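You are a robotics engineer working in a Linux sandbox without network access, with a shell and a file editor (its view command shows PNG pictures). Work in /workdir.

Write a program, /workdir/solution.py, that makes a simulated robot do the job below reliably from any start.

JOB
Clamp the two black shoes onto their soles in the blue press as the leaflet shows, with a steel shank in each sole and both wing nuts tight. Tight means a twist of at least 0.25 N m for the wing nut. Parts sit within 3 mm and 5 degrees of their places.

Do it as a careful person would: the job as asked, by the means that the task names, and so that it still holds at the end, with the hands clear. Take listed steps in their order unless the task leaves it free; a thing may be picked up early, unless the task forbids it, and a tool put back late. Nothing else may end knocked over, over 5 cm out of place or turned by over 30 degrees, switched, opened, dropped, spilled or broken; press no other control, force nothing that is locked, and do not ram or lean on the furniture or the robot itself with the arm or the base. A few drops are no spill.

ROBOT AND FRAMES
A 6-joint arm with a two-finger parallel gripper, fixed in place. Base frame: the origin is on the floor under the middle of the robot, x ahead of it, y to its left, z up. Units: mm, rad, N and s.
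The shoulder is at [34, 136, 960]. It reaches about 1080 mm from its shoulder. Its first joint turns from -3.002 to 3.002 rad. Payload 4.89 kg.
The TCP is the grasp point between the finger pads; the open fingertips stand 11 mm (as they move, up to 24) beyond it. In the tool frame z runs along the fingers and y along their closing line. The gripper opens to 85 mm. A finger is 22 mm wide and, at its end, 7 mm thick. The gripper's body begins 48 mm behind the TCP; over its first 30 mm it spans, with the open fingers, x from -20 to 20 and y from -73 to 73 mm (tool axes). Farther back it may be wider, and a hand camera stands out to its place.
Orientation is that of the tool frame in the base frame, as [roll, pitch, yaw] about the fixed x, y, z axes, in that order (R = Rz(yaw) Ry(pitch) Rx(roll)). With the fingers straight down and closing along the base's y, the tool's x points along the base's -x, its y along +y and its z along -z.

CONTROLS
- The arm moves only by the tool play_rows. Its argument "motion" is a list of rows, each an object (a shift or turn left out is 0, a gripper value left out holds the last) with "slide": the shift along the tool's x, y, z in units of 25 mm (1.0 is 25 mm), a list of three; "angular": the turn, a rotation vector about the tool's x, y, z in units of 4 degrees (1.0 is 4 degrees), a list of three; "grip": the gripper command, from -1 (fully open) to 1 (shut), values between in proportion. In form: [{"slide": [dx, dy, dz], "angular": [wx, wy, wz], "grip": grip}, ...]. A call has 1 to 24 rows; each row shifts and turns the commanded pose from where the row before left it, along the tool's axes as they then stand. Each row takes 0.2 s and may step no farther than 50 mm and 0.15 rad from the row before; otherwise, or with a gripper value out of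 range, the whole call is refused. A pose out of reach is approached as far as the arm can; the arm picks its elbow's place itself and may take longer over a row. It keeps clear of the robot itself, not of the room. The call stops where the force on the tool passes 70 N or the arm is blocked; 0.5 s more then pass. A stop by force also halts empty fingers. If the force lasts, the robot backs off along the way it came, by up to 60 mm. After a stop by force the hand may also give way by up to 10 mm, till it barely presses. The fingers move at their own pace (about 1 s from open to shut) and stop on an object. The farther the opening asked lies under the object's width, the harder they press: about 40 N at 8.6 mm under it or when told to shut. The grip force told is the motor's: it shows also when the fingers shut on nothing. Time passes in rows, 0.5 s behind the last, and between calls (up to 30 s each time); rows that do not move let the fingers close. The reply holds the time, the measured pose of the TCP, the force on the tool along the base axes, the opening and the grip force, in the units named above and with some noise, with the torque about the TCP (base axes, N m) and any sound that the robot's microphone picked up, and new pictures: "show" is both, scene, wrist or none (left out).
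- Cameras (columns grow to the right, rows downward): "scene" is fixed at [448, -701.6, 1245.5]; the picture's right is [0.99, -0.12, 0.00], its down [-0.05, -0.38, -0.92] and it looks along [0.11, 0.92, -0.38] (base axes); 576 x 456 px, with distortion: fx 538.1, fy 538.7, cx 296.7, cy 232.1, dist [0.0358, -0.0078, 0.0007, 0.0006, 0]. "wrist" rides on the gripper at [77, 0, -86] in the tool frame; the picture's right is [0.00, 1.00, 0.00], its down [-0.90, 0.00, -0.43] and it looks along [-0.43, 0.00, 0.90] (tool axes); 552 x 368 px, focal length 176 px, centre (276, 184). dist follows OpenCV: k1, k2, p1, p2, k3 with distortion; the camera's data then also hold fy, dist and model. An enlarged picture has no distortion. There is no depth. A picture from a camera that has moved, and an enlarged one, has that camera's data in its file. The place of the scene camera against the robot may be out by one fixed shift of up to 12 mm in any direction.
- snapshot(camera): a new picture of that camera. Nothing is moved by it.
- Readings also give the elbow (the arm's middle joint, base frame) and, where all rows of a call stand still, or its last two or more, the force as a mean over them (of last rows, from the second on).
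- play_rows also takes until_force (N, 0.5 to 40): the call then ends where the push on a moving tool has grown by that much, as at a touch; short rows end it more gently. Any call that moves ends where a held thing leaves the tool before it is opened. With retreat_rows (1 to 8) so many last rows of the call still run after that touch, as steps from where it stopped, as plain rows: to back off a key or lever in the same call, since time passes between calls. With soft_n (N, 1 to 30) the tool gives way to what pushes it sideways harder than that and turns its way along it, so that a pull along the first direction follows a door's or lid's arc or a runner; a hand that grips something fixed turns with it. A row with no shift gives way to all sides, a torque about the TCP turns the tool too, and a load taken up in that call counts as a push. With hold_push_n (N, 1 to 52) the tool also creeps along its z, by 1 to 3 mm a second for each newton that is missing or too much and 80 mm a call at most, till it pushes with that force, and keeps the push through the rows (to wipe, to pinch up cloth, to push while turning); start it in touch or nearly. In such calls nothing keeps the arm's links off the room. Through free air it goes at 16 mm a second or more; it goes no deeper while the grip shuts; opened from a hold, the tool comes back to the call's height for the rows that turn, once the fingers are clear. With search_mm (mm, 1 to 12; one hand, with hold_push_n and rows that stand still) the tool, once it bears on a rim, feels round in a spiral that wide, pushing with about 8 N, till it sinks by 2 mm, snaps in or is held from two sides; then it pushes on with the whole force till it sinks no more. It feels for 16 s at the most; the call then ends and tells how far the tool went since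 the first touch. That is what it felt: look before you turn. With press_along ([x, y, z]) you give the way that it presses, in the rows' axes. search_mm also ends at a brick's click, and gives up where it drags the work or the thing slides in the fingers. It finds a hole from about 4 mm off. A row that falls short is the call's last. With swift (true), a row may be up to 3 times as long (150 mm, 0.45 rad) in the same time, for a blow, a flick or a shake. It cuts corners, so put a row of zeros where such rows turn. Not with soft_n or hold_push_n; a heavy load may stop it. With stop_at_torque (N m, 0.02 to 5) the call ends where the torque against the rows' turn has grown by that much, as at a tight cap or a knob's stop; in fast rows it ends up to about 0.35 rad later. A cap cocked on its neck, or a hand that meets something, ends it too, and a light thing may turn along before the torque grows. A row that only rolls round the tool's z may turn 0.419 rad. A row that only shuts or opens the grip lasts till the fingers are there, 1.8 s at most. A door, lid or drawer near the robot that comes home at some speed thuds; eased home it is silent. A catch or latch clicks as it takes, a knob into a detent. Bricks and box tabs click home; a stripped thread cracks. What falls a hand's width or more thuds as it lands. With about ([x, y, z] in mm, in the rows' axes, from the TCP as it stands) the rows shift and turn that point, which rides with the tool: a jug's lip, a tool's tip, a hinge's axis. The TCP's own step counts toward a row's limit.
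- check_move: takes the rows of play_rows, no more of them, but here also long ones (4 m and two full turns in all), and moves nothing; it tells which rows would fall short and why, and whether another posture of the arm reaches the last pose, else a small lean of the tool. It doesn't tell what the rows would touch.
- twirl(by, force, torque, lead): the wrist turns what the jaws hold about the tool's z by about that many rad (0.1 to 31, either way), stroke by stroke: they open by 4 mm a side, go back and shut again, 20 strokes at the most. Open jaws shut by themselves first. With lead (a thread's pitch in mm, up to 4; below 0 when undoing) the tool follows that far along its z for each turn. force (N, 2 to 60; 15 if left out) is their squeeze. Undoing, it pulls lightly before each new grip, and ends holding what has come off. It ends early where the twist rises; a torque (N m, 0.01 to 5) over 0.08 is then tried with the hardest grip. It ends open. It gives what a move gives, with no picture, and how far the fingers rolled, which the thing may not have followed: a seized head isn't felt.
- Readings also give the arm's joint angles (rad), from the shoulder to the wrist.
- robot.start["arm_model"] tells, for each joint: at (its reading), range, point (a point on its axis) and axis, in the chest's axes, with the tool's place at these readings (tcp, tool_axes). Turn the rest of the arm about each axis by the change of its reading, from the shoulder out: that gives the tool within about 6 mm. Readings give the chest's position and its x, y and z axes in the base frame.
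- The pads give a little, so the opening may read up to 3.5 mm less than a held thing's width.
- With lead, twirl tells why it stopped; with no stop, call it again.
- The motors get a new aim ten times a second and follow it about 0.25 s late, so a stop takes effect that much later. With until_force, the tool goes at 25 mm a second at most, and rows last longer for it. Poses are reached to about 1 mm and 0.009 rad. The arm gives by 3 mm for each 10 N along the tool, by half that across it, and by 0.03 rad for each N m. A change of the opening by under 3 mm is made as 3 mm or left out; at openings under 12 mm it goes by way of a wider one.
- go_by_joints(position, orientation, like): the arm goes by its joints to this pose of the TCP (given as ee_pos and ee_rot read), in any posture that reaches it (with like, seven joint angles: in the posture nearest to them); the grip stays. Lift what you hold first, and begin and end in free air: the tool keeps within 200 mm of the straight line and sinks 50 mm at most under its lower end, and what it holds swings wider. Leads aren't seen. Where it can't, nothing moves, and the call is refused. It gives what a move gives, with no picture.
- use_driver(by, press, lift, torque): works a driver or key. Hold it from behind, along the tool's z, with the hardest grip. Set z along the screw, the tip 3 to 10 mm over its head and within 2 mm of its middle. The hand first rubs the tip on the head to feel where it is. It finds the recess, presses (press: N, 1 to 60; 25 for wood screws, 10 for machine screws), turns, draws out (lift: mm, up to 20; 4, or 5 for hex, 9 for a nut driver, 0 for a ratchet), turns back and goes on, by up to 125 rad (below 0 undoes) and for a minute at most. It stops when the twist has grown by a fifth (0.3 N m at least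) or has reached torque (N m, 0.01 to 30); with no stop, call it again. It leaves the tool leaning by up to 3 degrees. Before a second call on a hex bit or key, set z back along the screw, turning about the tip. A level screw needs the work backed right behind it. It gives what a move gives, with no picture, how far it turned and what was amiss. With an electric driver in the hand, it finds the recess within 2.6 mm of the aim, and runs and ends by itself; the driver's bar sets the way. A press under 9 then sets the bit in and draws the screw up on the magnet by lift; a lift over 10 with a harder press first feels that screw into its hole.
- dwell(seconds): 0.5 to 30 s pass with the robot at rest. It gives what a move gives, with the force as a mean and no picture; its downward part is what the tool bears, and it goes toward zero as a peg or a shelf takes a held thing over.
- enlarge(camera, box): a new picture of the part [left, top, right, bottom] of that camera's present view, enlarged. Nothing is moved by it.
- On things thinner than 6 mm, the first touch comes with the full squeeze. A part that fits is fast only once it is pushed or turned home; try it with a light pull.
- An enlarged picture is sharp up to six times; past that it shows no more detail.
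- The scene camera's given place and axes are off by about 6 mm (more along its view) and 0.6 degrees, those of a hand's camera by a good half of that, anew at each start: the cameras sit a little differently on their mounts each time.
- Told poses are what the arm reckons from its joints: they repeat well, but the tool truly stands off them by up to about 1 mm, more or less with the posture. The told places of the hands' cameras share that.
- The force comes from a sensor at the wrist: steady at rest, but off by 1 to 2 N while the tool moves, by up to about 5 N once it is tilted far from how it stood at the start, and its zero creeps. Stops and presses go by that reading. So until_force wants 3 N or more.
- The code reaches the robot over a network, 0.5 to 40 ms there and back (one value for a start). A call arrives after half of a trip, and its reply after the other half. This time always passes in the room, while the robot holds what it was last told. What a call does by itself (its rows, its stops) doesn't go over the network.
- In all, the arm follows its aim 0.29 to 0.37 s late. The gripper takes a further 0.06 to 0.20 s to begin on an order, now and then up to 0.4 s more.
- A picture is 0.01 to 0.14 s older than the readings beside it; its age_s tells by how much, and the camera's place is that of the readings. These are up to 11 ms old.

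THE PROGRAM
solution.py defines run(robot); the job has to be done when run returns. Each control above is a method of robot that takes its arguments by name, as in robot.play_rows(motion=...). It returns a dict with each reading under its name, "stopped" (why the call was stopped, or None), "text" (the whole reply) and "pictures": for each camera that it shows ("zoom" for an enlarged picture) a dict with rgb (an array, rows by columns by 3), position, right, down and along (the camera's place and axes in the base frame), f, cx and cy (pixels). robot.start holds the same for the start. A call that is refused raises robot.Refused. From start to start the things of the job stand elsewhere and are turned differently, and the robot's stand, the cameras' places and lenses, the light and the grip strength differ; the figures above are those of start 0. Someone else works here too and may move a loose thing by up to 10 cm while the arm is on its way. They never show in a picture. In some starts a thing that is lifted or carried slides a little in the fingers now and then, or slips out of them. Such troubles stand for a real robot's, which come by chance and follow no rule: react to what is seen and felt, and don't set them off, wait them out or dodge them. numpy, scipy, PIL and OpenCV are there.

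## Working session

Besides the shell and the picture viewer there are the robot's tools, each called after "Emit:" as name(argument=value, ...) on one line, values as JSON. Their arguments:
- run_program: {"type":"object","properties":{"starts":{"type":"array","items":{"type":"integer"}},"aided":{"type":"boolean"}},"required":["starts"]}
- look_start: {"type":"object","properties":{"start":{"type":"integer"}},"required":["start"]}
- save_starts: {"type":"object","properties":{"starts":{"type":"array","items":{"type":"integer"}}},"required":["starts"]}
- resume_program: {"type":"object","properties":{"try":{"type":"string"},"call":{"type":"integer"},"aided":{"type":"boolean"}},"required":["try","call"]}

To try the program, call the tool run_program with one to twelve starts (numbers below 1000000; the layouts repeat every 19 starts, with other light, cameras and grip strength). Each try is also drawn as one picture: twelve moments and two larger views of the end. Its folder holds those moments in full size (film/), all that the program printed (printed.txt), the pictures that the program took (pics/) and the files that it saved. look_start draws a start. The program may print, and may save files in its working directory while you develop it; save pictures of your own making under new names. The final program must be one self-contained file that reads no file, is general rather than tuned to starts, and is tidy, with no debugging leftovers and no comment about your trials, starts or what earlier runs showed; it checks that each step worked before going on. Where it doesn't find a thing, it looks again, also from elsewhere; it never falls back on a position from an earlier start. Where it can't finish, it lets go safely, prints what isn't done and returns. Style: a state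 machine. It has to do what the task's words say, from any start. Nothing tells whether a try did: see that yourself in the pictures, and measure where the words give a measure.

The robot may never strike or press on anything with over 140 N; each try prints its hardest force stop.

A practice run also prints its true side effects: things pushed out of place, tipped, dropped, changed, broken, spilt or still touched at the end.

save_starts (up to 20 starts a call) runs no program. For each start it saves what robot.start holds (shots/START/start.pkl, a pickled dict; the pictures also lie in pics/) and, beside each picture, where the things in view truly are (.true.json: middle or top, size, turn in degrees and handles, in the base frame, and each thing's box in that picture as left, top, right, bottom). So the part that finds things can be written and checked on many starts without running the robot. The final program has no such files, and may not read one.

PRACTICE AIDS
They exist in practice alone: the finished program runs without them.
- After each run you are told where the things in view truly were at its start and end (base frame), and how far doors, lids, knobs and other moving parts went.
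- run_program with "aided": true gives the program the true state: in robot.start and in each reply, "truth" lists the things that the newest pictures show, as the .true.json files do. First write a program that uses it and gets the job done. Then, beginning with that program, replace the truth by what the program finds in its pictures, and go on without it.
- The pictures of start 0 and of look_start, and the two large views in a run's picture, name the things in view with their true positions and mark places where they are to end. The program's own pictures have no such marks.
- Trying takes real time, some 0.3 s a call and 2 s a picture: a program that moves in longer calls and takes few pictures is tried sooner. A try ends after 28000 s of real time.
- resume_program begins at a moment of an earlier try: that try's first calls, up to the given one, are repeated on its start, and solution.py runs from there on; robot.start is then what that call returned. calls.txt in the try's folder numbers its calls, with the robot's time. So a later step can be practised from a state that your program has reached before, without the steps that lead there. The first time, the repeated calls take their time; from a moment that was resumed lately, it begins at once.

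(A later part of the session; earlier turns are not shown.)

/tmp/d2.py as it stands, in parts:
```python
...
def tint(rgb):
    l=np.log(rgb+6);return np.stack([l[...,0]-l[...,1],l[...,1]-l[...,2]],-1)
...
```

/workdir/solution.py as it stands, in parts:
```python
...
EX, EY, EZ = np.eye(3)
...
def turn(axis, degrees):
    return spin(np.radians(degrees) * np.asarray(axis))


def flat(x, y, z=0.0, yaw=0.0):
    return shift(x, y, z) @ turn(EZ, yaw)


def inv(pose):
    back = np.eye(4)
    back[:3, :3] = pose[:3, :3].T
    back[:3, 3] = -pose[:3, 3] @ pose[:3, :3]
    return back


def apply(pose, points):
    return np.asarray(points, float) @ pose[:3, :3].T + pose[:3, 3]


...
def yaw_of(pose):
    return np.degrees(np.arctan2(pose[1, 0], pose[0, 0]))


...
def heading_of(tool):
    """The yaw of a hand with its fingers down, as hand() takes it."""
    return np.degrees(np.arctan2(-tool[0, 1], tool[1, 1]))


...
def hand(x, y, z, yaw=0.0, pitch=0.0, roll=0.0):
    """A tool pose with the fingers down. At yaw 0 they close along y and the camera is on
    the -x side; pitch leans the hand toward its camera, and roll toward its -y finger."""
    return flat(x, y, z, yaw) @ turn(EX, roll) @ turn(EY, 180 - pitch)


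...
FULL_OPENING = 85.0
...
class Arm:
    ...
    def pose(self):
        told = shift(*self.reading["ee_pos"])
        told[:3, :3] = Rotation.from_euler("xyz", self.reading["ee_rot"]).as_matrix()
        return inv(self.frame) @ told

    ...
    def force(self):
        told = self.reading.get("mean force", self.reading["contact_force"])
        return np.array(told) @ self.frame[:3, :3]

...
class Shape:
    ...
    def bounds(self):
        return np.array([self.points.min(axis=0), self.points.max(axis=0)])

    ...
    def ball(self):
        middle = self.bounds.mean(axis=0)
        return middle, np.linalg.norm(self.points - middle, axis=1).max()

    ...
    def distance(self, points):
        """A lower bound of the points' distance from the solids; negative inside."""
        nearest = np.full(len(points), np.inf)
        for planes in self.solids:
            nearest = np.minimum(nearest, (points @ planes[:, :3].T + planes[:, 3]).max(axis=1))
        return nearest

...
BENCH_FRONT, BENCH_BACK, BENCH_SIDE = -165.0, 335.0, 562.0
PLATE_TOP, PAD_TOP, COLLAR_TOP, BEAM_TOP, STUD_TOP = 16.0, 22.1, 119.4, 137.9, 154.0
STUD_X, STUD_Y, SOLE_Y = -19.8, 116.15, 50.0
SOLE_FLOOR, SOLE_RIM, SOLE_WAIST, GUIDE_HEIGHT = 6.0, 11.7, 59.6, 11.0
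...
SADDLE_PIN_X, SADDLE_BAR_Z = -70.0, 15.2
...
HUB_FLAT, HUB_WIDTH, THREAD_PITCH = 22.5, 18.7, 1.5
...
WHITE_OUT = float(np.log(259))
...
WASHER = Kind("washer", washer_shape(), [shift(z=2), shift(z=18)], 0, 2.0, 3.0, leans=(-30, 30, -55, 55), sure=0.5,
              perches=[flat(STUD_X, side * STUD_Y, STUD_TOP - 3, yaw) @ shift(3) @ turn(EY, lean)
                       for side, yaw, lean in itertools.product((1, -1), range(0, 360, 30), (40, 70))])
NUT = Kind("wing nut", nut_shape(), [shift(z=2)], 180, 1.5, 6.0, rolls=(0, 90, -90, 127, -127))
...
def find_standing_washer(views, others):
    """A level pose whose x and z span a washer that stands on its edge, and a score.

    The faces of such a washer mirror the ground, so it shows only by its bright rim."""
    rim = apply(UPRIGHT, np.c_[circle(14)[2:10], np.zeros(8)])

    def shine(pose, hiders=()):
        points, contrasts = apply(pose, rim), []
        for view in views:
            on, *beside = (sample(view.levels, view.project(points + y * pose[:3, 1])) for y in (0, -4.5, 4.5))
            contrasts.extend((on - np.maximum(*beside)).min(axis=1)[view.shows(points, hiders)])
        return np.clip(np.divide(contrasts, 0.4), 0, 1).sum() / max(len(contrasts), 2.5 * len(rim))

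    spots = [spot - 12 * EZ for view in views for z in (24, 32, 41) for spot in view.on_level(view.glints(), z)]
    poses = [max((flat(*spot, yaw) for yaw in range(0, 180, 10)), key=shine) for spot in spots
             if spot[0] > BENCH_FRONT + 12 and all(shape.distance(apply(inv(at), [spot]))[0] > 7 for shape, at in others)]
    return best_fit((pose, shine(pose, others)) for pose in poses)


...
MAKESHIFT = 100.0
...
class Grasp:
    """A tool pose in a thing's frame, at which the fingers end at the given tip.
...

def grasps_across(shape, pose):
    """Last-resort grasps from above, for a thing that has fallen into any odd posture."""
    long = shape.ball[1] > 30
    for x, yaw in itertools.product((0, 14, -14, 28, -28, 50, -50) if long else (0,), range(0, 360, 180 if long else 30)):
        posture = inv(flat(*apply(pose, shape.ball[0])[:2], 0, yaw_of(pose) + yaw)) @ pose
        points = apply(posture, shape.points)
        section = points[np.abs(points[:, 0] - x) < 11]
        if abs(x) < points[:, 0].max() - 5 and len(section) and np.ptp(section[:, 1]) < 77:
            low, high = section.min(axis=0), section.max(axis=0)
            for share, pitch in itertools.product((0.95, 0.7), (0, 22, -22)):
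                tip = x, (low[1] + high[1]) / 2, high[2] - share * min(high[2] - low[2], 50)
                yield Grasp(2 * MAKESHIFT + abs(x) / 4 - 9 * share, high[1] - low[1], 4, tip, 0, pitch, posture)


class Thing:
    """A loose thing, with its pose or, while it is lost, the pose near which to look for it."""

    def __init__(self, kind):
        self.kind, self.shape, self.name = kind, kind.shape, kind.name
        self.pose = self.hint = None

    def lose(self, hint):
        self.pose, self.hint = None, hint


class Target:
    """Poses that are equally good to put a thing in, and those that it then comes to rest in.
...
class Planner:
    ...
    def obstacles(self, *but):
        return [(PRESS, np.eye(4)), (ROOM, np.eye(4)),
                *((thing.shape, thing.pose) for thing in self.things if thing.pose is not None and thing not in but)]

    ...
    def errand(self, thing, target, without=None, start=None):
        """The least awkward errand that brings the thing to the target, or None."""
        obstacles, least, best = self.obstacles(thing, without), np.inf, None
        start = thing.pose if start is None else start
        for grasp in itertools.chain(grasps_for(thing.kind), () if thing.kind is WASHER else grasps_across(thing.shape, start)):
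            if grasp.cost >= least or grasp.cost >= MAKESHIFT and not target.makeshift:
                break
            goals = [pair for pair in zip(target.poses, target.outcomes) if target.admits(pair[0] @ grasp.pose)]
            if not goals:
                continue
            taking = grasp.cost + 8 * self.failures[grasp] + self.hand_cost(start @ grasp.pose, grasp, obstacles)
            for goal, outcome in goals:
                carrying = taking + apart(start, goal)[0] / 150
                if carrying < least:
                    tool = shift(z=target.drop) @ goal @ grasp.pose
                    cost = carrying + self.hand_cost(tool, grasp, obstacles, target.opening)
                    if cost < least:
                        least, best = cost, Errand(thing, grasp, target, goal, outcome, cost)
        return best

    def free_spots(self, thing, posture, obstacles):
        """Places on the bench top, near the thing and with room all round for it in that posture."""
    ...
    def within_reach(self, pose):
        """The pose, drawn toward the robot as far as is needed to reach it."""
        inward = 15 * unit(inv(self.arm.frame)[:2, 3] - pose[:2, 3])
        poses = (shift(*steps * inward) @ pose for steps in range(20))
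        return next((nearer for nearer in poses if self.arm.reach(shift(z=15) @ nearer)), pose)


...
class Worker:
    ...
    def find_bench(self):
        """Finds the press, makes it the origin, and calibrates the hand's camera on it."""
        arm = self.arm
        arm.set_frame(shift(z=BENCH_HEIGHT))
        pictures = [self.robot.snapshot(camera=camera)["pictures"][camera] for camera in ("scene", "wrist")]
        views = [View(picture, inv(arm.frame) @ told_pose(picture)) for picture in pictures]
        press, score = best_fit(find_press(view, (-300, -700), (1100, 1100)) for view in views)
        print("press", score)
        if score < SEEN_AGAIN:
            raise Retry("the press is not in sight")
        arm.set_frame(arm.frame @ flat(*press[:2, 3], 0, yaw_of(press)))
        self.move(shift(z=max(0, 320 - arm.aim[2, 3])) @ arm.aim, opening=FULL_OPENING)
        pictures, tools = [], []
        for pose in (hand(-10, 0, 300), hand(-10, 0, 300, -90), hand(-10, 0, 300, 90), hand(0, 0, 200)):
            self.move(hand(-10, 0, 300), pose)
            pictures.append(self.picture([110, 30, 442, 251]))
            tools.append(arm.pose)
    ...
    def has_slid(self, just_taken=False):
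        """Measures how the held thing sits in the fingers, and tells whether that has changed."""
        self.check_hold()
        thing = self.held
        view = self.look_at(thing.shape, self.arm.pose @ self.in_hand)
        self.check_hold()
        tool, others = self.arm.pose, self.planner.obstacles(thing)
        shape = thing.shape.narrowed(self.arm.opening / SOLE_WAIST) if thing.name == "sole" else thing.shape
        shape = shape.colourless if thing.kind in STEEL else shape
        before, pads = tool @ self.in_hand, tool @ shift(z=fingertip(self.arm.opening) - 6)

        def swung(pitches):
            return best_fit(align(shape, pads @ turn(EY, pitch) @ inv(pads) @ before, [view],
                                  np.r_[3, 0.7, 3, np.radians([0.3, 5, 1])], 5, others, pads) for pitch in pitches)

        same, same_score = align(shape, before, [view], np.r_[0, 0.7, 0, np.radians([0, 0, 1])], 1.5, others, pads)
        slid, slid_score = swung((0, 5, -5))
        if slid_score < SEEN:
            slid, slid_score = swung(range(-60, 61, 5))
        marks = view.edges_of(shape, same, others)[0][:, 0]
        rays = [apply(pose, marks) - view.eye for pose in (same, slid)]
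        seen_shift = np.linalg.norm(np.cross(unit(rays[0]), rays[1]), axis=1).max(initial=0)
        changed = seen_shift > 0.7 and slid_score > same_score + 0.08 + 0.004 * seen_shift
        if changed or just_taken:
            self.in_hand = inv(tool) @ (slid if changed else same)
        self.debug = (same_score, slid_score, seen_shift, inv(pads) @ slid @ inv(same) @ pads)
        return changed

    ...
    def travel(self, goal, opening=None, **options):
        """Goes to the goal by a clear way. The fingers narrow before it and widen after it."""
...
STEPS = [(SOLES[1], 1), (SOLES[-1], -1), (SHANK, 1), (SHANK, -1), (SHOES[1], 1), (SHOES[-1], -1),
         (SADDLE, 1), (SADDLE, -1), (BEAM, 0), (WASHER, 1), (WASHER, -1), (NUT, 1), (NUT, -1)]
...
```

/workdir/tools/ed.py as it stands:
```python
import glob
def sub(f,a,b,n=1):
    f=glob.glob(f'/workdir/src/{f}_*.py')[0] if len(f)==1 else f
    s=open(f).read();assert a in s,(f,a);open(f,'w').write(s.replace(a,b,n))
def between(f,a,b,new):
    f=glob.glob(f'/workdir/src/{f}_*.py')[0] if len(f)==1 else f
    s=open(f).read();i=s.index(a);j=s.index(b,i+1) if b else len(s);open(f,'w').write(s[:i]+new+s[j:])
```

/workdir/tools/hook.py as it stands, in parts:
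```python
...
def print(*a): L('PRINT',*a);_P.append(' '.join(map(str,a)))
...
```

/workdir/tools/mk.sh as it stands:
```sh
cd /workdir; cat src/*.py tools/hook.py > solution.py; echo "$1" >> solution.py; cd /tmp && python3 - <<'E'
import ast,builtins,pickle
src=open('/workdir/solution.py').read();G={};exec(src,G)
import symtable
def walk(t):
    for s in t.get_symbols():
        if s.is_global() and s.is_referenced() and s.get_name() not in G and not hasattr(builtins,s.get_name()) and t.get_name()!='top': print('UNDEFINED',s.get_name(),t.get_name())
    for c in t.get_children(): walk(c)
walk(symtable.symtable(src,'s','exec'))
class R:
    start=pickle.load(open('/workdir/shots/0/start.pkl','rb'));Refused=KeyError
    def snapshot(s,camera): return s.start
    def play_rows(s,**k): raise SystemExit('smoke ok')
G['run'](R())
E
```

```bash
cd /workdir; cat src/c_shapes.py src/e_vision.py
```

```text
# ---------------------------------------------------------------- shapes

def circle(radius, x=0.0, y=0.0, corners=24):
    angles = (np.arange(corners) + 0.5) * 2 * np.pi / corners
    return np.c_[np.cos(angles), np.sin(angles)] * radius / np.cos(np.pi / corners) + [x, y]


def rectangle(x0, x1, y0, y1):
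    return np.array([[x0, y0], [x1, y0], [x1, y1], [x0, y1]], float)


def inset(outline, depth):
    """An anticlockwise outline moved inward."""
    tangents = unit(unit(np.roll(outline, -1, axis=0) - outline) + unit(outline - np.roll(outline, 1, axis=0)))
    return outline + depth * tangents[:, ::-1] * [-1, 1]


def along(a, b, spacing):
    count = max(1, int(round(np.linalg.norm(b - a) / spacing)))
    return a + (b - a) * ((np.arange(count) + 0.5) / count)[:, None]


class Shape:
    """A thing's edges, as points with a tangent and the normals of the two faces that meet
    there, the convex solids that fill it, as sets of planes, and its colours."""

    def __init__(self, spacing, hiding=True):
        self.spacing, self.hiding = spacing, hiding
        self.edges = np.zeros((0, 4, 3))
        self.creased = np.zeros(0, bool)
        self.solids = []
        self.tints, self.skin = (), np.zeros((0, 3))

    @property
    def points(self):
        return self.edges[:, 0]

    def bounds(self):
        return np.array([self.points.min(axis=0), self.points.max(axis=0)])

    def ball(self):
        middle = self.bounds.mean(axis=0)
        return middle, np.linalg.norm(self.points - middle, axis=1).max()

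    def painted(self, skin, *tints):
        """Sets the thing's colours, and points at which they show."""
        self.skin, self.tints = np.array(skin, float), tints
        return self

    def edge(self, a, b, face, other_face, creased=True, pose=np.eye(4)):
        points = apply(pose, along(a, b, self.spacing))
        vectors = unit([b - a, face, other_face]) @ pose[:3, :3].T
        rows = np.concatenate([points[:, None], np.tile(vectors, (len(points), 1, 1))], axis=1)
        self.edges = np.concatenate([self.edges, rows])
        self.creased = np.r_[self.creased, [creased] * len(points)]

    def ring(self, outline, z, face=EZ, wall=1.0, pose=np.eye(4)):
        """A closed edge, anticlockwise; with wall=0 it shows only from the side of its face."""
        corners = np.c_[outline, np.broadcast_to(z, len(outline))]
        for a, b in zip(corners, np.roll(corners, -1, axis=0)):
            side = wall * unit(np.cross(b - a, EZ)) + (1 - wall) * face
            self.edge(a, b, face, side, pose=pose)
        return self

    def fill(self, outline, z0, z1, pose=np.eye(4)):
        corners = np.c_[outline, np.zeros(len(outline))]
        normals = np.r_[unit(np.cross(np.roll(corners, -1, axis=0) - corners, EZ)), [EZ, -EZ]]
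        anchors = apply(pose, np.r_[corners, [EZ * z1, EZ * z0]])
        normals = normals @ pose[:3, :3].T
        self.solids.append(np.c_[normals, -np.sum(normals * anchors, axis=1)])
        return self

    def prism(self, outline, z0, z1, pose=np.eye(4)):
        self.ring(outline, z1, EZ, pose=pose).ring(outline, z0, -EZ, pose=pose)
        corners = np.c_[outline, np.zeros(len(outline))]
        walls = unit(np.cross(np.roll(corners, -1, axis=0) - corners, EZ))
        if z1 - z0 > 1.5 * self.spacing:
            for corner, wall, previous in zip(corners, walls, np.roll(walls, 1, axis=0)):
                self.edge(corner + EZ * z0, corner + EZ * z1, wall, previous, wall @ previous < 0.5, pose)
        return self.fill(outline, z0, z1, pose)

    def box(self, x0, x1, y0, y1, z0, z1):
        return self.prism(rectangle(x0, x1, y0, y1), z0, z1)

    def loft(self, sections):
        """A smooth skin over a row of arches."""
        faces = unit(np.cross(sections[1:, :-1] - sections[:-1, 1:], sections[:-1, :-1] - sections[1:, 1:]))
        faces = np.pad(faces, ((1, 1), (1, 1), (0, 0)))
        faces[0], faces[-1], faces[:, 0], faces[:, -1] = -EX, EX, -EZ, -EZ
        for i, j in np.ndindex(sections.shape[:2]):
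            if i + 1 < len(sections):
                self.edge(sections[i, j], sections[i + 1, j], faces[i + 1, j], faces[i + 1, j + 1], False)
            if j + 1 < sections.shape[1]:
                self.edge(sections[i, j], sections[i, j + 1], faces[i, j + 1], faces[i + 1, j + 1], False)
        for arch, face in ((sections[0], -EX), (sections[-1], EX)):
            self.edge(arch[0], arch[-1], face, -EZ, False)
        for pair in zip(sections[:, ::2], sections[1:, ::2]):
            self.solids.append(ConvexHull(np.concatenate(pair)).equations + [0, 0, 0, 1])
        return self

    def colourless(self):
        return copy.copy(self).painted(self.skin)

    def narrowed(self, share):
        """The shape with its edges squeezed along y."""
        narrow = copy.copy(self)
        narrow.edges = self.edges * [1, share, 1]
        return narrow

    def distance(self, points):
        """A lower bound of the points' distance from the solids; negative inside."""
        nearest = np.full(len(points), np.inf)
        for planes in self.solids:
            nearest = np.minimum(nearest, (points @ planes[:, :3].T + planes[:, 3]).max(axis=1))
        return nearest

    def hides(self, eye, points, margin=-0.3):
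        """Which of the points the solids, grown by the margin, hide from the eye."""
        hidden = np.zeros(len(points), bool)
        for planes in self.solids:
            outside = planes[:, :3] @ eye + planes[:, 3] - margin
            slope = (points - eye) @ planes[:, :3].T + 1e-9
            crossing = -outside / slope
            enter = np.where(slope < 0, crossing, 0).max(axis=1)
            leave = np.where(slope > 0, crossing, 1).min(axis=1)
            hidden |= np.maximum(enter, 0) < np.minimum(leave, 1)
        return hidden

    def seen_from(self, eye):
        """The edges that show from the eye, and which of them are outlines."""
        facing = np.einsum("nij,nj->ni", self.edges[:, 2:], eye - self.points) > 0
        outline = facing[:, 0] != facing[:, 1]
        shown = np.flatnonzero(outline | (facing[:, 0] & self.creased))
        shown = shown[~self.hides(eye, self.points[shown])]
        return self.edges[shown], outline[shown]


def clearance(bodies, obstacles, enough):
    """The least gap between two lists of (shape, pose), up to enough."""
    least = enough
    for (body, body_pose), (obstacle, obstacle_pose) in itertools.product(bodies, obstacles):
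        relative = inv(obstacle_pose) @ body_pose
        span = np.linalg.norm(apply(relative, body.ball[0]) - obstacle.ball[0])
        if span > body.ball[1] + obstacle.ball[1] + least:
            continue
        for solid, points in ((obstacle, apply(relative, body.points)),
                              (body, apply(inv(relative), obstacle.points))):
            near = np.all((points > solid.bounds[0] - enough) & (points < solid.bounds[1] + enough), axis=1)
            if near.any():
                least = min(least, solid.distance(points[near]).min())
    return least


# ---------------------------------------------------------------- seeing

OPPONENT = np.array([[0.33, 0.33, 0.33], [0.7, -0.7, 0.0], [0.35, 0.35, -0.7]], np.float32)
WHITE_OUT = float(np.log(259))


def sample(image, pixels, smooth=cv2.INTER_LINEAR):
    """The image's values at an array of pixel positions; zero outside."""
    pixels = np.asarray(pixels, np.float32)
    grid = np.clip(pixels.reshape(-1, pixels.shape[-2], 2), -99, 9999)
    return cv2.remap(image, grid, None, smooth).reshape(pixels.shape[:-1] + image.shape[2:])


def edge_field(rgb, blur):
    """The squared colour gradient, as a vector at twice the gradient's angle."""
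    colour = cv2.GaussianBlur(rgb @ OPPONENT.T, (0, 0), blur)
    gx = cv2.Scharr(colour, -1, 1, 0, scale=1 / 32)
    gy = cv2.Scharr(colour, -1, 0, 1, scale=1 / 32)
    return np.dstack([(gx * gx - gy * gy).sum(axis=2), (2 * gx * gy).sum(axis=2)])


def faint_level(rgb):
    """The squared gradient at which an edge counts half."""
    return (1.2 + 0.018 * cv2.GaussianBlur(rgb.mean(axis=2), (0, 0), 3)) ** 2


def tint_of(levels):
    return levels[..., :2] - levels[..., 1:]


def doubled(normals):
    x, y = normals[..., 0], normals[..., 1]
    return np.stack([x * x - y * y, 2 * x * y], axis=-1)


def told_pose(picture):
    pose = shift(*picture["position"])
    axes = np.c_[picture["right"], picture["down"], picture["along"]]
    pose[:3, :3] = Rotation.from_matrix(axes).as_matrix()
    return pose


class View:
    """A picture with its camera's pose, and the things that may hide others in it."""

    def __init__(self, picture, pose, white=(0.0, 0.0), blockers=()):
        self.rgb = np.asarray(picture["rgb"], np.float32)
        self.size = np.array(self.rgb.shape[1::-1])
        self.focal = picture["f"]
        self.centre = np.array([picture["cx"], picture["cy"]]) - 0.5
        self.pose, self.white, self.blockers = pose, np.array(white), blockers
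        self.levels = np.log(cv2.GaussianBlur(self.rgb, (0, 0), 0.8) + 6)
        self.likeness, self.plan, self.hits = (
            functools.lru_cache(kept)(functools.partial(method, weakref.proxy(self)))
            for method, kept in ((View.likeness, 4), (View.plan, 1), (View.hits, 1)))
        self.field = edge_field(self.rgb, 0.6)
        self.faint = faint_level(self.rgb)

    @property
    def eye(self):
        return self.pose[:3, 3]

    def likeness(self, tints, grown=1):
        """For each pixel, from 0 to 1, how well it fits one of the colours, with sheen and glare."""
        best = np.full(self.faint.shape, 0.0 if tints else 1.0, np.float32)
        red, green, blue = cv2.split(self.levels)
        glare = np.clip((np.exp(red) - 136) / 90, 0, 1)
        for tint, washed in itertools.product(tints, (0, 0.5, 1)):
            depth = 1 - washed * np.maximum(0.5 * glare, 0.28 * (max(tint) > 0.5))
            warm, yellow = (white + depth * part for white, part in zip(self.white.tolist(), tint))
            red_off, green_off = red - np.minimum(blue + yellow + warm, WHITE_OUT), green - np.minimum(blue + yellow, WHITE_OUT)
            errors = (red_off - green_off) / (0.04 + 0.1 * depth * abs(tint[0])), green_off / (0.06 + 0.1 * depth * abs(tint[1]))
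            best = np.maximum(best, np.exp(-0.5 * (errors[0] ** 2 + errors[1] ** 2)))
        return cv2.dilate(np.minimum(1.5 * best, 1), np.ones((grown, grown)))

    def plan(self, cell):
        """The part of the bench that lies well in view."""
        corners = self.on_level(rectangle(0, self.size[0], 0, self.size[1]), 0)[:, :2]
        low = np.max([corners.min(axis=0), self.eye[:2] - [360, 230], [BENCH_FRONT - 10, -680]], axis=0)
        high = np.min([corners.max(axis=0), self.eye[:2] + [360, 230], [BENCH_BACK, BENCH_SIDE]], axis=0)
        return Plan(self, low, np.maximum(high, low + 50), cell)

    def hits(self, kind, fallen):
        """Rough scores and poses for things of that kind, lying ready or fallen."""
        plan = self.plan(kind.cell)
        landed = [shift(z=level) @ posture for level in LEVELS
                  for posture in kind.landings + kind.leanings * (level < PAD_TOP)]
        return [hit for posture in [*kind.postures, *(landed if fallen else ())]
                for hit in plan.candidates(kind.shape, posture, kind.period or 180 * (tilt_of(posture) > 1))[:20]]

    def glints(self):
        """The pixels at the middle of short bright streaks."""
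        bright = cv2.morphologyEx(self.levels[..., 2], cv2.MORPH_TOPHAT, np.ones((7, 7))) > 0.3
        _, _, boxes, middles = cv2.connectedComponentsWithStats(bright.astype(np.uint8))
        return middles[np.abs(np.hypot(*boxes[:, 2:4].T) - 23) < 13]

    def colour_match(self, shape, pose, others=()):
        """How well each point of the thing's skin that shows has its colours."""
        skin = apply(pose, shape.skin)
        return sample(self.likeness(shape.tints), self.project(skin))[self.shows(skin, others)]

    def pixels(self, local):
        return local[..., :2] / np.maximum(local[..., 2:], 1) * self.focal + self.centre

    def project(self, points):
        return self.pixels(apply(inv(self.pose), points))

    def on_level(self, pixels, z):
        rays = np.c_[(pixels - self.centre) / self.focal, np.ones(len(pixels))] @ self.pose[:3, :3].T
        return self.eye + rays * (z - self.eye[2]) / np.minimum(rays[:, 2:], -0.2)

    def shows(self, points, others=()):
        pixels = self.project(points)
        shown = np.all((pixels > 3) & (pixels < self.size - 4), axis=1)
        rays = unit(points - self.eye)
        for shape, pose in [*self.blockers, *others]:
            back, toward = inv(pose), apply(pose, shape.ball[0]) - self.eye
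            near = shown & (toward @ toward - (rays @ toward) ** 2 < shape.ball[1] ** 2)
            if shape.hiding and near.any():
                shown[near] = ~shape.hides(apply(back, self.eye), apply(back, points[near]), -0.3)
        return shown

    def edges_of(self, shape, pose, others=()):
        edges, outline = shape.seen_from(apply(inv(pose), self.eye))
        shown = self.shows(apply(pose, edges[:, 0]), others)
        return edges[shown], outline[shown]

    def trace(self, edges, in_camera):
        """Where the edges lie in the picture, and their normals there."""
        pixels = self.pixels(apply(in_camera, edges[:, 0]))
        tangents = unit(self.pixels(apply(in_camera, edges[:, 0] + edges[:, 1])) - pixels)
        return pixels, tangents[:, ::-1] * [1, -1]

    def crossings(self, pixels, normals, reach, tints=()):
        """Offsets along the normals at which the picture has edges, their strengths, and
        from 0 to 1 how credible each is as an edge of a thing of these colours."""
        steps = np.arange(-np.ceil(reach) - 1, np.ceil(reach) + 1.1, 0.5)
        spots = pixels[:, None] + steps[:, None] * normals[:, None]
        power = np.maximum(np.einsum("nkj,nj->nk", sample(self.field, spots, cv2.INTER_CUBIC), doubled(normals)), 0)
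        before, here, after = power[:, :-2], power[:, 1:-1], power[:, 2:]
        offsets = steps[1:-1] + 0.25 * np.clip((after - before) / (2 * here - before - after + 1e-6), -1, 1)
        peaks = here * (here > before) * (here >= after) / np.maximum(sample(self.faint, pixels), 1)[:, None]
        credit = peaks / (1 + peaks) * (0.3 + 0.7 * sample(self.likeness(tints, 5), spots[:, 1:-1]))
        best = np.argsort(-peaks * credit, axis=1)[:, :4]
        return [np.take_along_axis(values, best, 1) for values in (offsets, np.sqrt(peaks), credit)]


def match_edges(sights, place, spread, reach, start=None, tints=()):
    """Finds the parameters at which model edges lie on the pictures' edges.

    sights is a list of (view, edges); place(parameters) gives the model's pose in each view's
    camera; spread is the expected size of each parameter, and reach how far (mm) to look.
    Returns the parameters and, for each view, how well each edge point is borne out."""
    spread = np.asarray(spread, float)
    free = np.flatnonzero(spread)
    values = np.zeros(len(spread)) if start is None else np.array(start, float)
    support = []
    for share in (1, 0.7, 0.5, 0.3, 0.15, 0, 0):
        poses = place(values)
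        varied = [place(values + 1e-3 * spread * (np.arange(len(spread)) == k)) for k in free]
        blocks = []
        for index, (view, edges) in enumerate(sights):
            pixels, normals = view.trace(edges, poses[index])
            scale = view.focal / max(np.linalg.norm(apply(poses[index], edges[:, 0].mean(axis=0))), 1)
            width = max(0.8, 0.25 * scale, min(0.5 * reach * scale * share, 20))
            slopes = [np.sum((view.pixels(apply(v[index], edges[:, 0])) - pixels) * normals, axis=1)
                      for v in varied]
            offsets, strengths, credit = view.crossings(pixels, normals, 2.5 * width, tints)
            blocks.append((1e3 * np.array(slopes).T / width, offsets / width, strengths, credit))
        slopes, offsets, strengths, credit = map(np.concatenate, zip(*blocks))
        appeal = credit * np.sqrt(strengths)
        step = np.zeros(len(free))
        for _ in range(4):
            weights = appeal * np.exp(-0.5 * (offsets - (slopes @ step)[:, None]) ** 2)
            weights /= weights.sum(axis=1, keepdims=True) + 0.3
            weights *= min(1.0, 40.0 * len(sights) / len(weights))
            normal = (slopes.T * weights.sum(axis=1)) @ slopes + 0.25 * np.eye(len(free))
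            pull = slopes.T @ (weights * offsets).sum(axis=1) - 0.25 * values[free] / spread[free]
            step = np.linalg.solve(normal, pull)
        values[free] += step * spread[free]
        near = np.exp(-0.25 * (offsets - (slopes @ step)[:, None]) ** 2)
        borne = (near * credit).max(axis=1)
        support = np.split(borne, np.cumsum([len(edges) for _, edges in sights])[:-1])
    return values, support


def rarity(normals):
    """Weights under which a long thing's few end points count about as much as its sides."""
    leverage = np.sum(normals @ np.linalg.inv(normals.T @ normals + 4 * np.eye(2)) * normals, axis=1) ** 0.8
    return leverage / leverage.mean()


def spread_of(xy, z, tilt, yaw):
    return np.r_[xy, xy, z, np.radians([tilt, tilt, yaw])]


def align(shape, pose, views, spread, reach, others=(), frame=None, start=None):
    """Refines a pose in the views. Returns it with a score from 0 to 1.

    The spread holds along and about the axes of the frame: by default the bench's, at the thing."""
    frame = shift(*pose[:3, 3]) if frame is None else frame
    in_frame = inv(frame) @ pose
    delta, score = np.zeros(6) if start is None else start, 0.0

    def moved(values):
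        return frame @ shift(*values[:3]) @ spin(values[3:]) @ in_frame

    for distance in (reach, min(reach, 1.0)):
        sights = [(view, *view.edges_of(shape, moved(delta), others)) for view in views]
        sights = [sight for sight in sights if len(sight[1]) >= 12]
        if not sights:
            return pose, 0.0
        cameras = [inv(view.pose) for view, _, _ in sights]
        delta, support = match_edges([sight[:2] for sight in sights], lambda values: cameras @ moved(values),
                                     spread, distance, delta, shape.tints)
        weights = np.concatenate([rarity(view.trace(edges, camera @ moved(delta))[1]) * np.where(outline, 1.0, 0.5)
                                  for camera, (view, edges, outline) in zip(cameras, sights)])
        score = np.concatenate(support) @ weights / (weights.sum() + 3)
    return moved(delta), score


class Plan:
    """A view redrawn as if taken straight down, for finding things anywhere in it.

    For each of a set of edge directions it holds how strong such an edge is near each cell."""

    DIRECTIONS, TILE = 12, 40

    def __init__(self, view, low, high, cell):
        self.view, self.cell, self.low = view, cell, np.array(low, float)
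        xs, ys = (np.arange(a, b, cell / 2) for a, b in zip(low, high))
        points = np.dstack([*np.meshgrid(xs, ys), np.zeros((len(ys), len(xs)))])
        pixels = view.project(points)
        rgb = sample(cv2.GaussianBlur(view.rgb, (0, 0), 0.2 * cell * view.focal / view.eye[2]), pixels)
        inside = np.all((pixels > 1) & (pixels < view.size - 2), axis=2).astype(np.uint8)
        field = edge_field(rgb, 0.6) * cv2.erode(inside, np.ones((5, 5)))[..., None]
        power = np.linalg.norm(field, axis=2) + 1e-6
        strength = power / (power + 2 * faint_level(rgb) + 0.5 * cv2.blur(power, (13, 13)))
        maps = []
        for angle in np.arange(self.DIRECTIONS) * 2 * np.pi / self.DIRECTIONS:
            agreement = np.maximum(field @ np.float32([np.cos(angle), np.sin(angle)]) / power, 0) ** 4
            near = cv2.GaussianBlur(cv2.dilate(strength * agreement, np.ones((3, 3))), (0, 0), 0.9)
            maps.append((255 * near[::2, ::2]).astype(np.uint8))
        self.border = int(260 / cell)
        maps = np.pad(maps, ((0, 0), *[(self.border, self.border + self.TILE)] * 2))
        self.windows = np.lib.stride_tricks.sliding_window_view(maps, (self.TILE, self.TILE), (1, 2))
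        self.tiles = [(x, y) for y in range(0, len(ys) // 2, self.TILE) for x in range(0, len(xs) // 2, self.TILE)
                      if inside[2 * y:2 * (y + self.TILE), 2 * x:2 * (x + self.TILE)].mean() > 0.1]

    def candidates(self, shape, posture, period):
        """Scores and poses at which the shape, lying in that posture, may be."""
        edges = shape.edges @ posture[:3, :3].T
        edges[:, 0] += posture[:3, 3]
        order = np.random.default_rng(0).permutation(len(edges))
        edges, creased = edges[order], shape.creased[order]
        radius = np.linalg.norm(edges[:, 0, :2], axis=1).max()
        yaws = np.arange(0, max(period, 1), np.degrees(1.8 * self.cell / radius))
        turns = Rotation.from_euler("z", yaws[:, None], degrees=True).as_matrix()
        eye = self.view.eye
        shrink = 1 - np.median(edges[creased, 0, 2]) / eye[2]
        found = []
        for tile in self.tiles:
            middle = self.low + (np.array(tile) + self.TILE // 2) * self.cell
            origin = np.r_[eye[:2] + (middle - eye[:2]) * shrink, 0]
            eyes = (eye - origin) @ turns
            facing = [eyes @ edges[:, k].T > np.sum(edges[:, k] * edges[:, 0], axis=1) for k in (2, 3)]
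            shown = (facing[0] != facing[1]) | (facing[0] & creased)
            picked = np.argsort(~shown, axis=1, kind="stable")[:, :min(96, shown.sum(axis=1).min())]
            ends = [(edges[picked, 0] + k * edges[picked, 1]) @ turns.transpose(0, 2, 1) + origin - eye
                    for k in (0, 1)]
            start, end = (eye[:2] - rays[..., :2] * eye[2] / rays[..., 2:] for rays in ends)
            angles = np.arctan2(*(end - start).transpose(2, 0, 1)) * -1
            direction = np.round(angles * self.DIRECTIONS / np.pi).astype(int) % self.DIRECTIONS
            cells = np.round((start - self.low) / self.cell).astype(int) + self.border - self.TILE // 2
            cells = np.clip(cells, 0, np.array(self.windows.shape[2:0:-1]) - 1)
            scores = self.windows[direction, cells[..., 1], cells[..., 0]].sum(axis=1, dtype=np.uint16)
            best = scores.max(axis=0)
            peaks = np.argwhere(best == cv2.dilate(best, np.ones((5, 5))))
            for y, x in peaks[np.argsort(best[tuple(peaks.T)])[-4:]]:
                place = origin[:2] + (np.array([x, y]) - self.TILE // 2) * self.cell * shrink
                found.append((best[y, x] / 255 / picked.shape[1],
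                              flat(*place, 0, yaws[scores[:, y, x].argmax()]) @ posture))
        return sorted(found, key=lambda hit: -hit[0])


def find_press(view, low, high):
    """The press's pose on a bench top near the level 0, and its score."""
    hits = Plan(view, low, high, 4).candidates(PRESS, np.eye(4), 360)
    fits = [align(PRESS, pose, [view], spread_of(10, 10, 0.01, 4), 10) for _, pose in hits[:5]]
    return max(fits, key=lambda fit: fit[1], default=(None, 0.0))


def calibrate(pictures, tools, mount, press):
    """Fits the camera's pose on the tool and the press's pose to pictures of the press and
    the open fingers, taken at these tool poses. Returns both and the worst picture's score."""
    count = len(pictures)
    views = [View(picture, tool @ mount) for picture, tool in zip(pictures, tools)]
    sights = [(view, view.edges_of(PRESS, press)[0]) for view in views]
    sights += [(view, finger_edges()) for view in views]
    spread = np.r_[spread_of(4, 4, 0.4, 0.4), spread_of(10, 10, 0, 2), [0.3] * 3 * count]

    def place(values):
        camera = nudged(mount, values[:6])
        slack = values[12:].reshape(count, 3)
        return [inv(shift(*off) @ tool @ camera) @ nudged(press, values[6:12])
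                for off, tool in zip(slack, tools)] + [inv(camera)] * count

    values = None
    for used, reach in ((count, 16), (count, 4), (2 * count, 5), (2 * count, 1)):
        values, support = match_edges(sights[:used], place, spread, reach, values)
    return nudged(mount, values[:6]), nudged(press, values[6:12]), min(np.mean(s) for s in support)
```

```bash
cd /workdir; cp -r src src_041; python3 - <<'E'
exec(open('tools/ed.py').read())
sub('h','        print("press", score)\n','',3)
sub('h','        self.debug = (same_score, slid_score, seen_shift, inv(pads) @ slid @ inv(same) @ pads)\n','')
between('b','    @property\n    def force(self):','    @property\n    def torque','')
between('g','def grasps_across(shape, pose):','class Thing:','''def grasps_across(kind, pose):
    """Last-resort grasps from above, for a thing that has fallen into any odd posture.

    A washer has none, and none closes along a nut's axis, which would wedge a finger between its wings."""
    shape, long = kind.shape, kind.shape.ball[1] > 30
    places, yaws = ((0, 14, -14, 28, -28, 50, -50), (0, 180)) if long else ((0,), range(0, 360, 30))
    for x, yaw in itertools.product(places, yaws):
        posture = inv(flat(*apply(pose, shape.ball[0])[:2], 0, yaw_of(pose) + yaw)) @ pose
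        if kind is WASHER or kind is NUT and abs(posture[1, 2]) > 0.6:
            continue
        points = apply(posture, shape.points)
        section = points[np.abs(points[:, 0] - x) < 11]
        if abs(x) < points[:, 0].max() - 5 and len(section) and np.ptp(section[:, 1]) < 77:
            low, high = section.min(axis=0), section.max(axis=0)
            for share, pitch in itertools.product((0.95, 0.7), (0, 22, -22)):
                tip = x, (low[1] + high[1]) / 2, high[2] - share * min(high[2] - low[2], 50)
                yield Grasp(2 * MAKESHIFT + abs(x) / 4 - 9 * share, high[1] - low[1], 4, tip, 0, pitch, posture)


''')
sub('g','() if thing.kind is WASHER else grasps_across(thing.shape, start)','grasps_across(thing.kind, start)')
s=open('tools/mk.sh').read()
s=s.replace('cat src/*.py tools/hook.py > solution.py;','cat src/*.py tools/hook.py | sed "s/^        return changed$/        self.debug = (same_score, slid_score, seen_shift, inv(pads) @ slid @ inv(same) @ pads); return changed/" > solution.py;')
open('tools/mk.sh','w').write(s)
sub('tools/hook.py','_KEY={',"Arm.force=property(lambda a:np.array(a.reading.get('mean force',a.reading['contact_force']))@a.frame[:3,:3])\n_KEY={")
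E
grep -n "\.force\b" src/*.py; awk 'length>120{print FILENAME":"FNR": "$0}' src/*.py
cat src/*.py > /tmp/all.py; python3 - <<'E'
import ast,re,collections
s=open('/tmp/all.py').read();t=ast.parse(s)
names=set()
for n in ast.walk(t):
    if isinstance(n,(ast.FunctionDef,ast.ClassDef)): names.add(n.name)
    if isinstance(n,ast.Name) and isinstance(n.ctx,ast.Store): names.add(n.id)
    if isinstance(n,ast.Attribute) and isinstance(n.ctx,ast.Store): names.add(n.attr)
    if isinstance(n,ast.arg): names.add(n.arg)
    if isinstance(n,ast.alias): names.add(n.asname or n.name)
used={n.id for n in ast.walk(t) if isinstance(n,ast.Name) and isinstance(n.ctx,ast.Load)}|{n.attr for n in ast.walk(t) if isinstance(n,ast.Attribute) and isinstance(n.ctx,ast.Load)}
print('unused',names-used)
for f in ast.walk(t):
    if isinstance(f,ast.FunctionDef):
        st={n.id for n in ast.walk(f) if isinstance(n,ast.Name) and isinstance(n.ctx,ast.Store)}|{a.arg for a in f.args.args}
        ld={n.id for n in ast.walk(f) if isinstance(n,ast.Name) and isinstance(n.ctx,ast.Load)}
        if st-ld-{'_','self'}: print(f.name,st-ld-{'_','self'})
E
```

```text
src/e_vision.py:73:             red_off, green_off = red - np.minimum(blue + yellow + warm, WHITE_OUT), green - np.minimum(blue + yellow, WHITE_OUT)
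src/e_vision.py:74:             errors = (red_off - green_off) / (0.04 + 0.1 * depth * abs(tint[0])), green_off / (0.06 + 0.1 * depth * abs(tint[1]))
src/f_bench.py:127: BEAM = Kind("beam", beam_shape(), [shift(z=9)], 180, rolls=(0, 90), tumbles=[turn(EX, roll) for roll in range(30, 180, 30)])
src/f_bench.py:162:              if spot[0] > BENCH_FRONT + 12 and all(shape.distance(apply(inv(at), [spot]))[0] > 7 for shape, at in others)]
src/g_plan.py:29:             grasps.append(Grasp(MAKESHIFT * (yaw > 0) - x / 4, SOLE_WAIST, 5.5, (x, side * y, 2.0), yaw + side * skew, pitch))
src/g_plan.py:39:             grasps.append(Grasp(abs(x + 25) / 10 + 10 * (6 - spare), 12.6, spare, (x, 0, 1), posture=turn(EZ, yaw), dig=2.7))
src/g_plan.py:50:                 grasps.append(Grasp(7 + steep * (MAKESHIFT + 8), 27, 6 - 2 * steep, (x, 0, 1), 0, pitch, posture, dig=3.5))
src/g_plan.py:51:             grasps += [Grasp(MAKESHIFT, 27, 4, (0, 0, -4), posture=turn(EY, lean) @ posture) for lean in (-70, -35, 35, 70)]
src/g_plan.py:54:             grasps += [Grasp(MAKESHIFT * (pitch != 0) + 6 - spare, HUB_WIDTH, spare, (0, 0, 1), yaw + side * HUB_FLAT, pitch)
src/g_plan.py:68:         for posture, yaw, pitch, down, deep in itertools.product(on_side, (90, -90), range(-28, 29, 7), (0, 6, 12), (7, 3)):
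src/g_plan.py:210:         return Target([spot @ posture for spot in self.free_spots(thing, posture, self.obstacles())[:12]], makeshift=True)
src/g_plan.py:251:         middle = hand(*np.maximum((inward[0] + inward[1])[:3, 3] / 2, [-60, -400, 120]), heading_of(start) - winding / 2)
src/h_worker.py:69:         footprints = np.linspace([[-90, y, PAD_TOP] for y in (SOLE_Y, -SOLE_Y)], [[30, y, PAD_TOP] for y in (SOLE_Y, -SOLE_Y)], 20)
src/h_worker.py:113:         """If the lost washer stands on its edge, pushes it over with the shut fingers and notes where to look for it."""
src/h_worker.py:120:         costs = [sum(self.planner.hand_cost(standing @ end.pose, end, obstacles) for end in stroke) for stroke in strokes]
src/h_worker.py:212:         x, y, z = min((thing.pose[:3, 3] + across, thing.pose[:3, 3] - across), key=lambda spot: np.hypot(spot[0] + 99, spot[1]))
src/h_worker.py:221:             self.travel(self.planner.within_reach(hand(min(x, 120), np.clip(y, -470, 460), max(z + 80, 185))), FULL_OPENING)
src/i_job.py:52:         """Counts the trouble against the step and the grasp. Until the beam is on, a fall casts doubt on the uppermost parts."""
src/i_job.py:184:         undone = [f"the {SIDES[side]}{kind.name} is not in place" for kind, side in STEPS if (kind, side) not in self.placed]
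src/i_job.py:229:         half_width, bottom = thing.shape.bounds[1, 1], SADDLE_BAR_Z if thing.kind is SADDLE else thing.shape.bounds[0, 2]
unused {'_', 'finish', 'thread', '__init__', 'choose', 'recover', 'fetch', 'check'}
```

```bash
cd /workdir; python3 - <<'E'
exec(open('tools/ed.py').read())
sub('e','''            red_off, green_off = red - np.minimum(blue + yellow + warm, WHITE_OUT), green - np.minimum(blue + yellow, WHITE_OUT)
            errors = (red_off - green_off) / (0.04 + 0.1 * depth * abs(tint[0])), green_off / (0.06 + 0.1 * depth * abs(tint[1]))
            best = np.maximum(best, np.exp(-0.5 * (errors[0] ** 2 + errors[1] ** 2)))
''','''            red_off = red - np.minimum(blue + yellow + warm, WHITE_OUT)
            green_off = green - np.minimum(blue + yellow, WHITE_OUT)
            warm_error = (red_off - green_off) / (0.04 + 0.1 * depth * abs(tint[0]))
            yellow_error = green_off / (0.06 + 0.1 * depth * abs(tint[1]))
            best = np.maximum(best, np.exp(-0.5 * (warm_error ** 2 + yellow_error ** 2)))
''')
sub('f','''rolls=(0, 90), tumbles=[turn(EX, roll)''','''rolls=(0, 90),
            tumbles=[turn(EX, roll)''')
sub('f','''    poses = [max((flat(*spot, yaw) for yaw in range(0, 180, 10)), key=shine) for spot in spots
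             if spot[0] > BENCH_FRONT + 12 and all(shape.distance(apply(inv(at), [spot]))[0] > 7 for shape, at in others)]
''','''    spots = [spot for spot in spots if spot[0] > BENCH_FRONT + 12
             and all(shape.distance(apply(inv(at), [spot]))[0] > 7 for shape, at in others)]
    poses = [max((flat(*spot, yaw) for yaw in range(0, 180, 10)), key=shine) for spot in spots]
''')
sub('g','''            grasps.append(Grasp(MAKESHIFT * (yaw > 0) - x / 4, SOLE_WAIST,''','''            cost = MAKESHIFT * (yaw > 0) - x / 4
            grasps.append(Grasp(cost, SOLE_WAIST,''')
sub('g','''            grasps.append(Grasp(abs(x + 25) / 10 + 10 * (6 - spare), 12.6,''','''            cost = abs(x + 25) / 10 + 10 * (6 - spare)
            grasps.append(Grasp(cost, 12.6,''')
sub('g','''                grasps.append(Grasp(7 + steep * (MAKESHIFT + 8), 27,''','''                cost = 7 + steep * (MAKESHIFT + 8)
                grasps.append(Grasp(cost, 27,''')
sub('g','''posture=turn(EY, lean) @ posture) for lean in''','''posture=turn(EY, lean) @ posture)
                       for lean in''')
sub('g','''            grasps += [Grasp(MAKESHIFT * (pitch != 0) + 6 - spare, HUB_WIDTH, spare, (0, 0, 1), yaw + side * HUB_FLAT, pitch)
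                       for spare in (6, 3)]
''','''            for spare in (6, 3):
                cost = MAKESHIFT * (pitch != 0) + 6 - spare
                grasps.append(Grasp(cost, HUB_WIDTH, spare, (0, 0, 1), yaw + side * HUB_FLAT, pitch))
''')
sub('g','''        for posture, yaw, pitch, down, deep in itertools.product(on_side, (90, -90), range(-28, 29, 7), (0, 6, 12), (7, 3)):
''','''        by_the_leg = itertools.product(on_side, (90, -90), range(-28, 29, 7), (0, 6, 12), (7, 3))
        for posture, yaw, pitch, down, deep in by_the_leg:
''')
sub('g','''        return Target([spot @ posture for spot in self.free_spots(thing, posture, self.obstacles())[:12]], makeshift=True)
''','''        spots = self.free_spots(thing, posture, self.obstacles())[:12]
        return Target([spot @ posture for spot in spots], makeshift=True)
''')
sub('g','''        middle = hand(*np.maximum((inward[0] + inward[1])[:3, 3] / 2, [-60, -400, 120]), heading_of(start) - winding / 2)
''','''        halfway = np.maximum((inward[0] + inward[1])[:3, 3] / 2, [-60, -400, 120])
        middle = hand(*halfway, heading_of(start) - winding / 2)
''')
sub('h','''        footprints = np.linspace([[-90, y, PAD_TOP] for y in (SOLE_Y, -SOLE_Y)], [[30, y, PAD_TOP] for y in (SOLE_Y, -SOLE_Y)], 20)
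''','''        footprints = [[[x, y, PAD_TOP] for y in (SOLE_Y, -SOLE_Y)] for x in np.linspace(-90, 30, 20)]
''')
sub('h','pushes it over with the shut fingers and notes where to look for it.','pushes it over and notes where to look for it.')
sub('h','''for end in stroke) for stroke in strokes]''','''for end in stroke)
                 for stroke in strokes]''')
sub('h','''        x, y, z = min((thing.pose[:3, 3] + across, thing.pose[:3, 3] - across), key=lambda''','''        x, y, z = min(thing.pose[:3, 3] + [across, -across], key=lambda''')
sub('h','''            self.travel(self.planner.within_reach(hand(min(x, 120), np.clip(y, -470, 460), max(z + 80, 185))), FULL_OPENING)
''','''            station = hand(min(x, 120), np.clip(y, -470, 460), max(z + 80, 185))
            self.travel(self.planner.within_reach(station), FULL_OPENING)
''')
sub('i','''against the step and the grasp. Until the beam''','''against the step and the grasp.

        Until the beam''')
sub('i','''is not in place" for kind, side in STEPS''','''is not in place"
                  for kind, side in STEPS''')
sub('i','''        half_width, bottom = thing.shape.bounds[1, 1], SADDLE_BAR_Z if''','''        half_width = thing.shape.bounds[1, 1]
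        bottom = SADDLE_BAR_Z if''')
E
awk 'length>120{print FILENAME":"FNR}' src/*.py; export OMP_NUM_THREADS=1; bash tools/mk.sh; cat src/*.py > solution.py; wc solution.py; grep -n "pickle\|open(\|truth\|debug\|print(" solution.py; cat tools/fin.py
```

```text
UNDEFINED _rng _hover
UNDEFINED _rng _travel
UNDEFINED _rng call
  2132  12822 107111 solution.py
1895:                print(f"{state.name}: {trouble}")
2014:            print(f"the {SIDES[side]}wing nut bears {borne:.2f} N m")
2037:        print("Not done: " + "; ".join(undone) if undone else "Done.")
exec(open('/workdir/tools/dev.py').read())
np.set_printoptions(precision=1)
for d in sorted(sum([glob.glob(f'runs/{a}*') for a in sys.argv[1:]],[])):
    if 'PRINT Done' not in open(d+'/log.txt').read(): continue
    V,F=load(d);Fi=inv(V[-1]['frame']);last={}
    for v in V:
        for t in v['truth'] or []:
            if 'tilt' not in t: continue
            c=apply(Fi,t['centre'])
            if abs(c[1])<135 and abs(c[0])<100:
                n=[k for k in('gum','shank','black','press saddle','beam','washer','wing nut') if k in t['name']]
                if n: last[n[0],int(np.sign(round(c[1]/40)))]=(c,wrap(t['yaw']+yaw_of(Fi),180),t['tilt'])
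    s=d[5:]
    for n in('gum','black','press saddle'):
        for sd in(1,-1):
            c,y,t=last[n,sd];s+=f' |{n[:3]} {c[0]:.1f} {c[1]*sd:.1f} y{y*sd:.0f} t{t}'
    print(s)smoke ok
```

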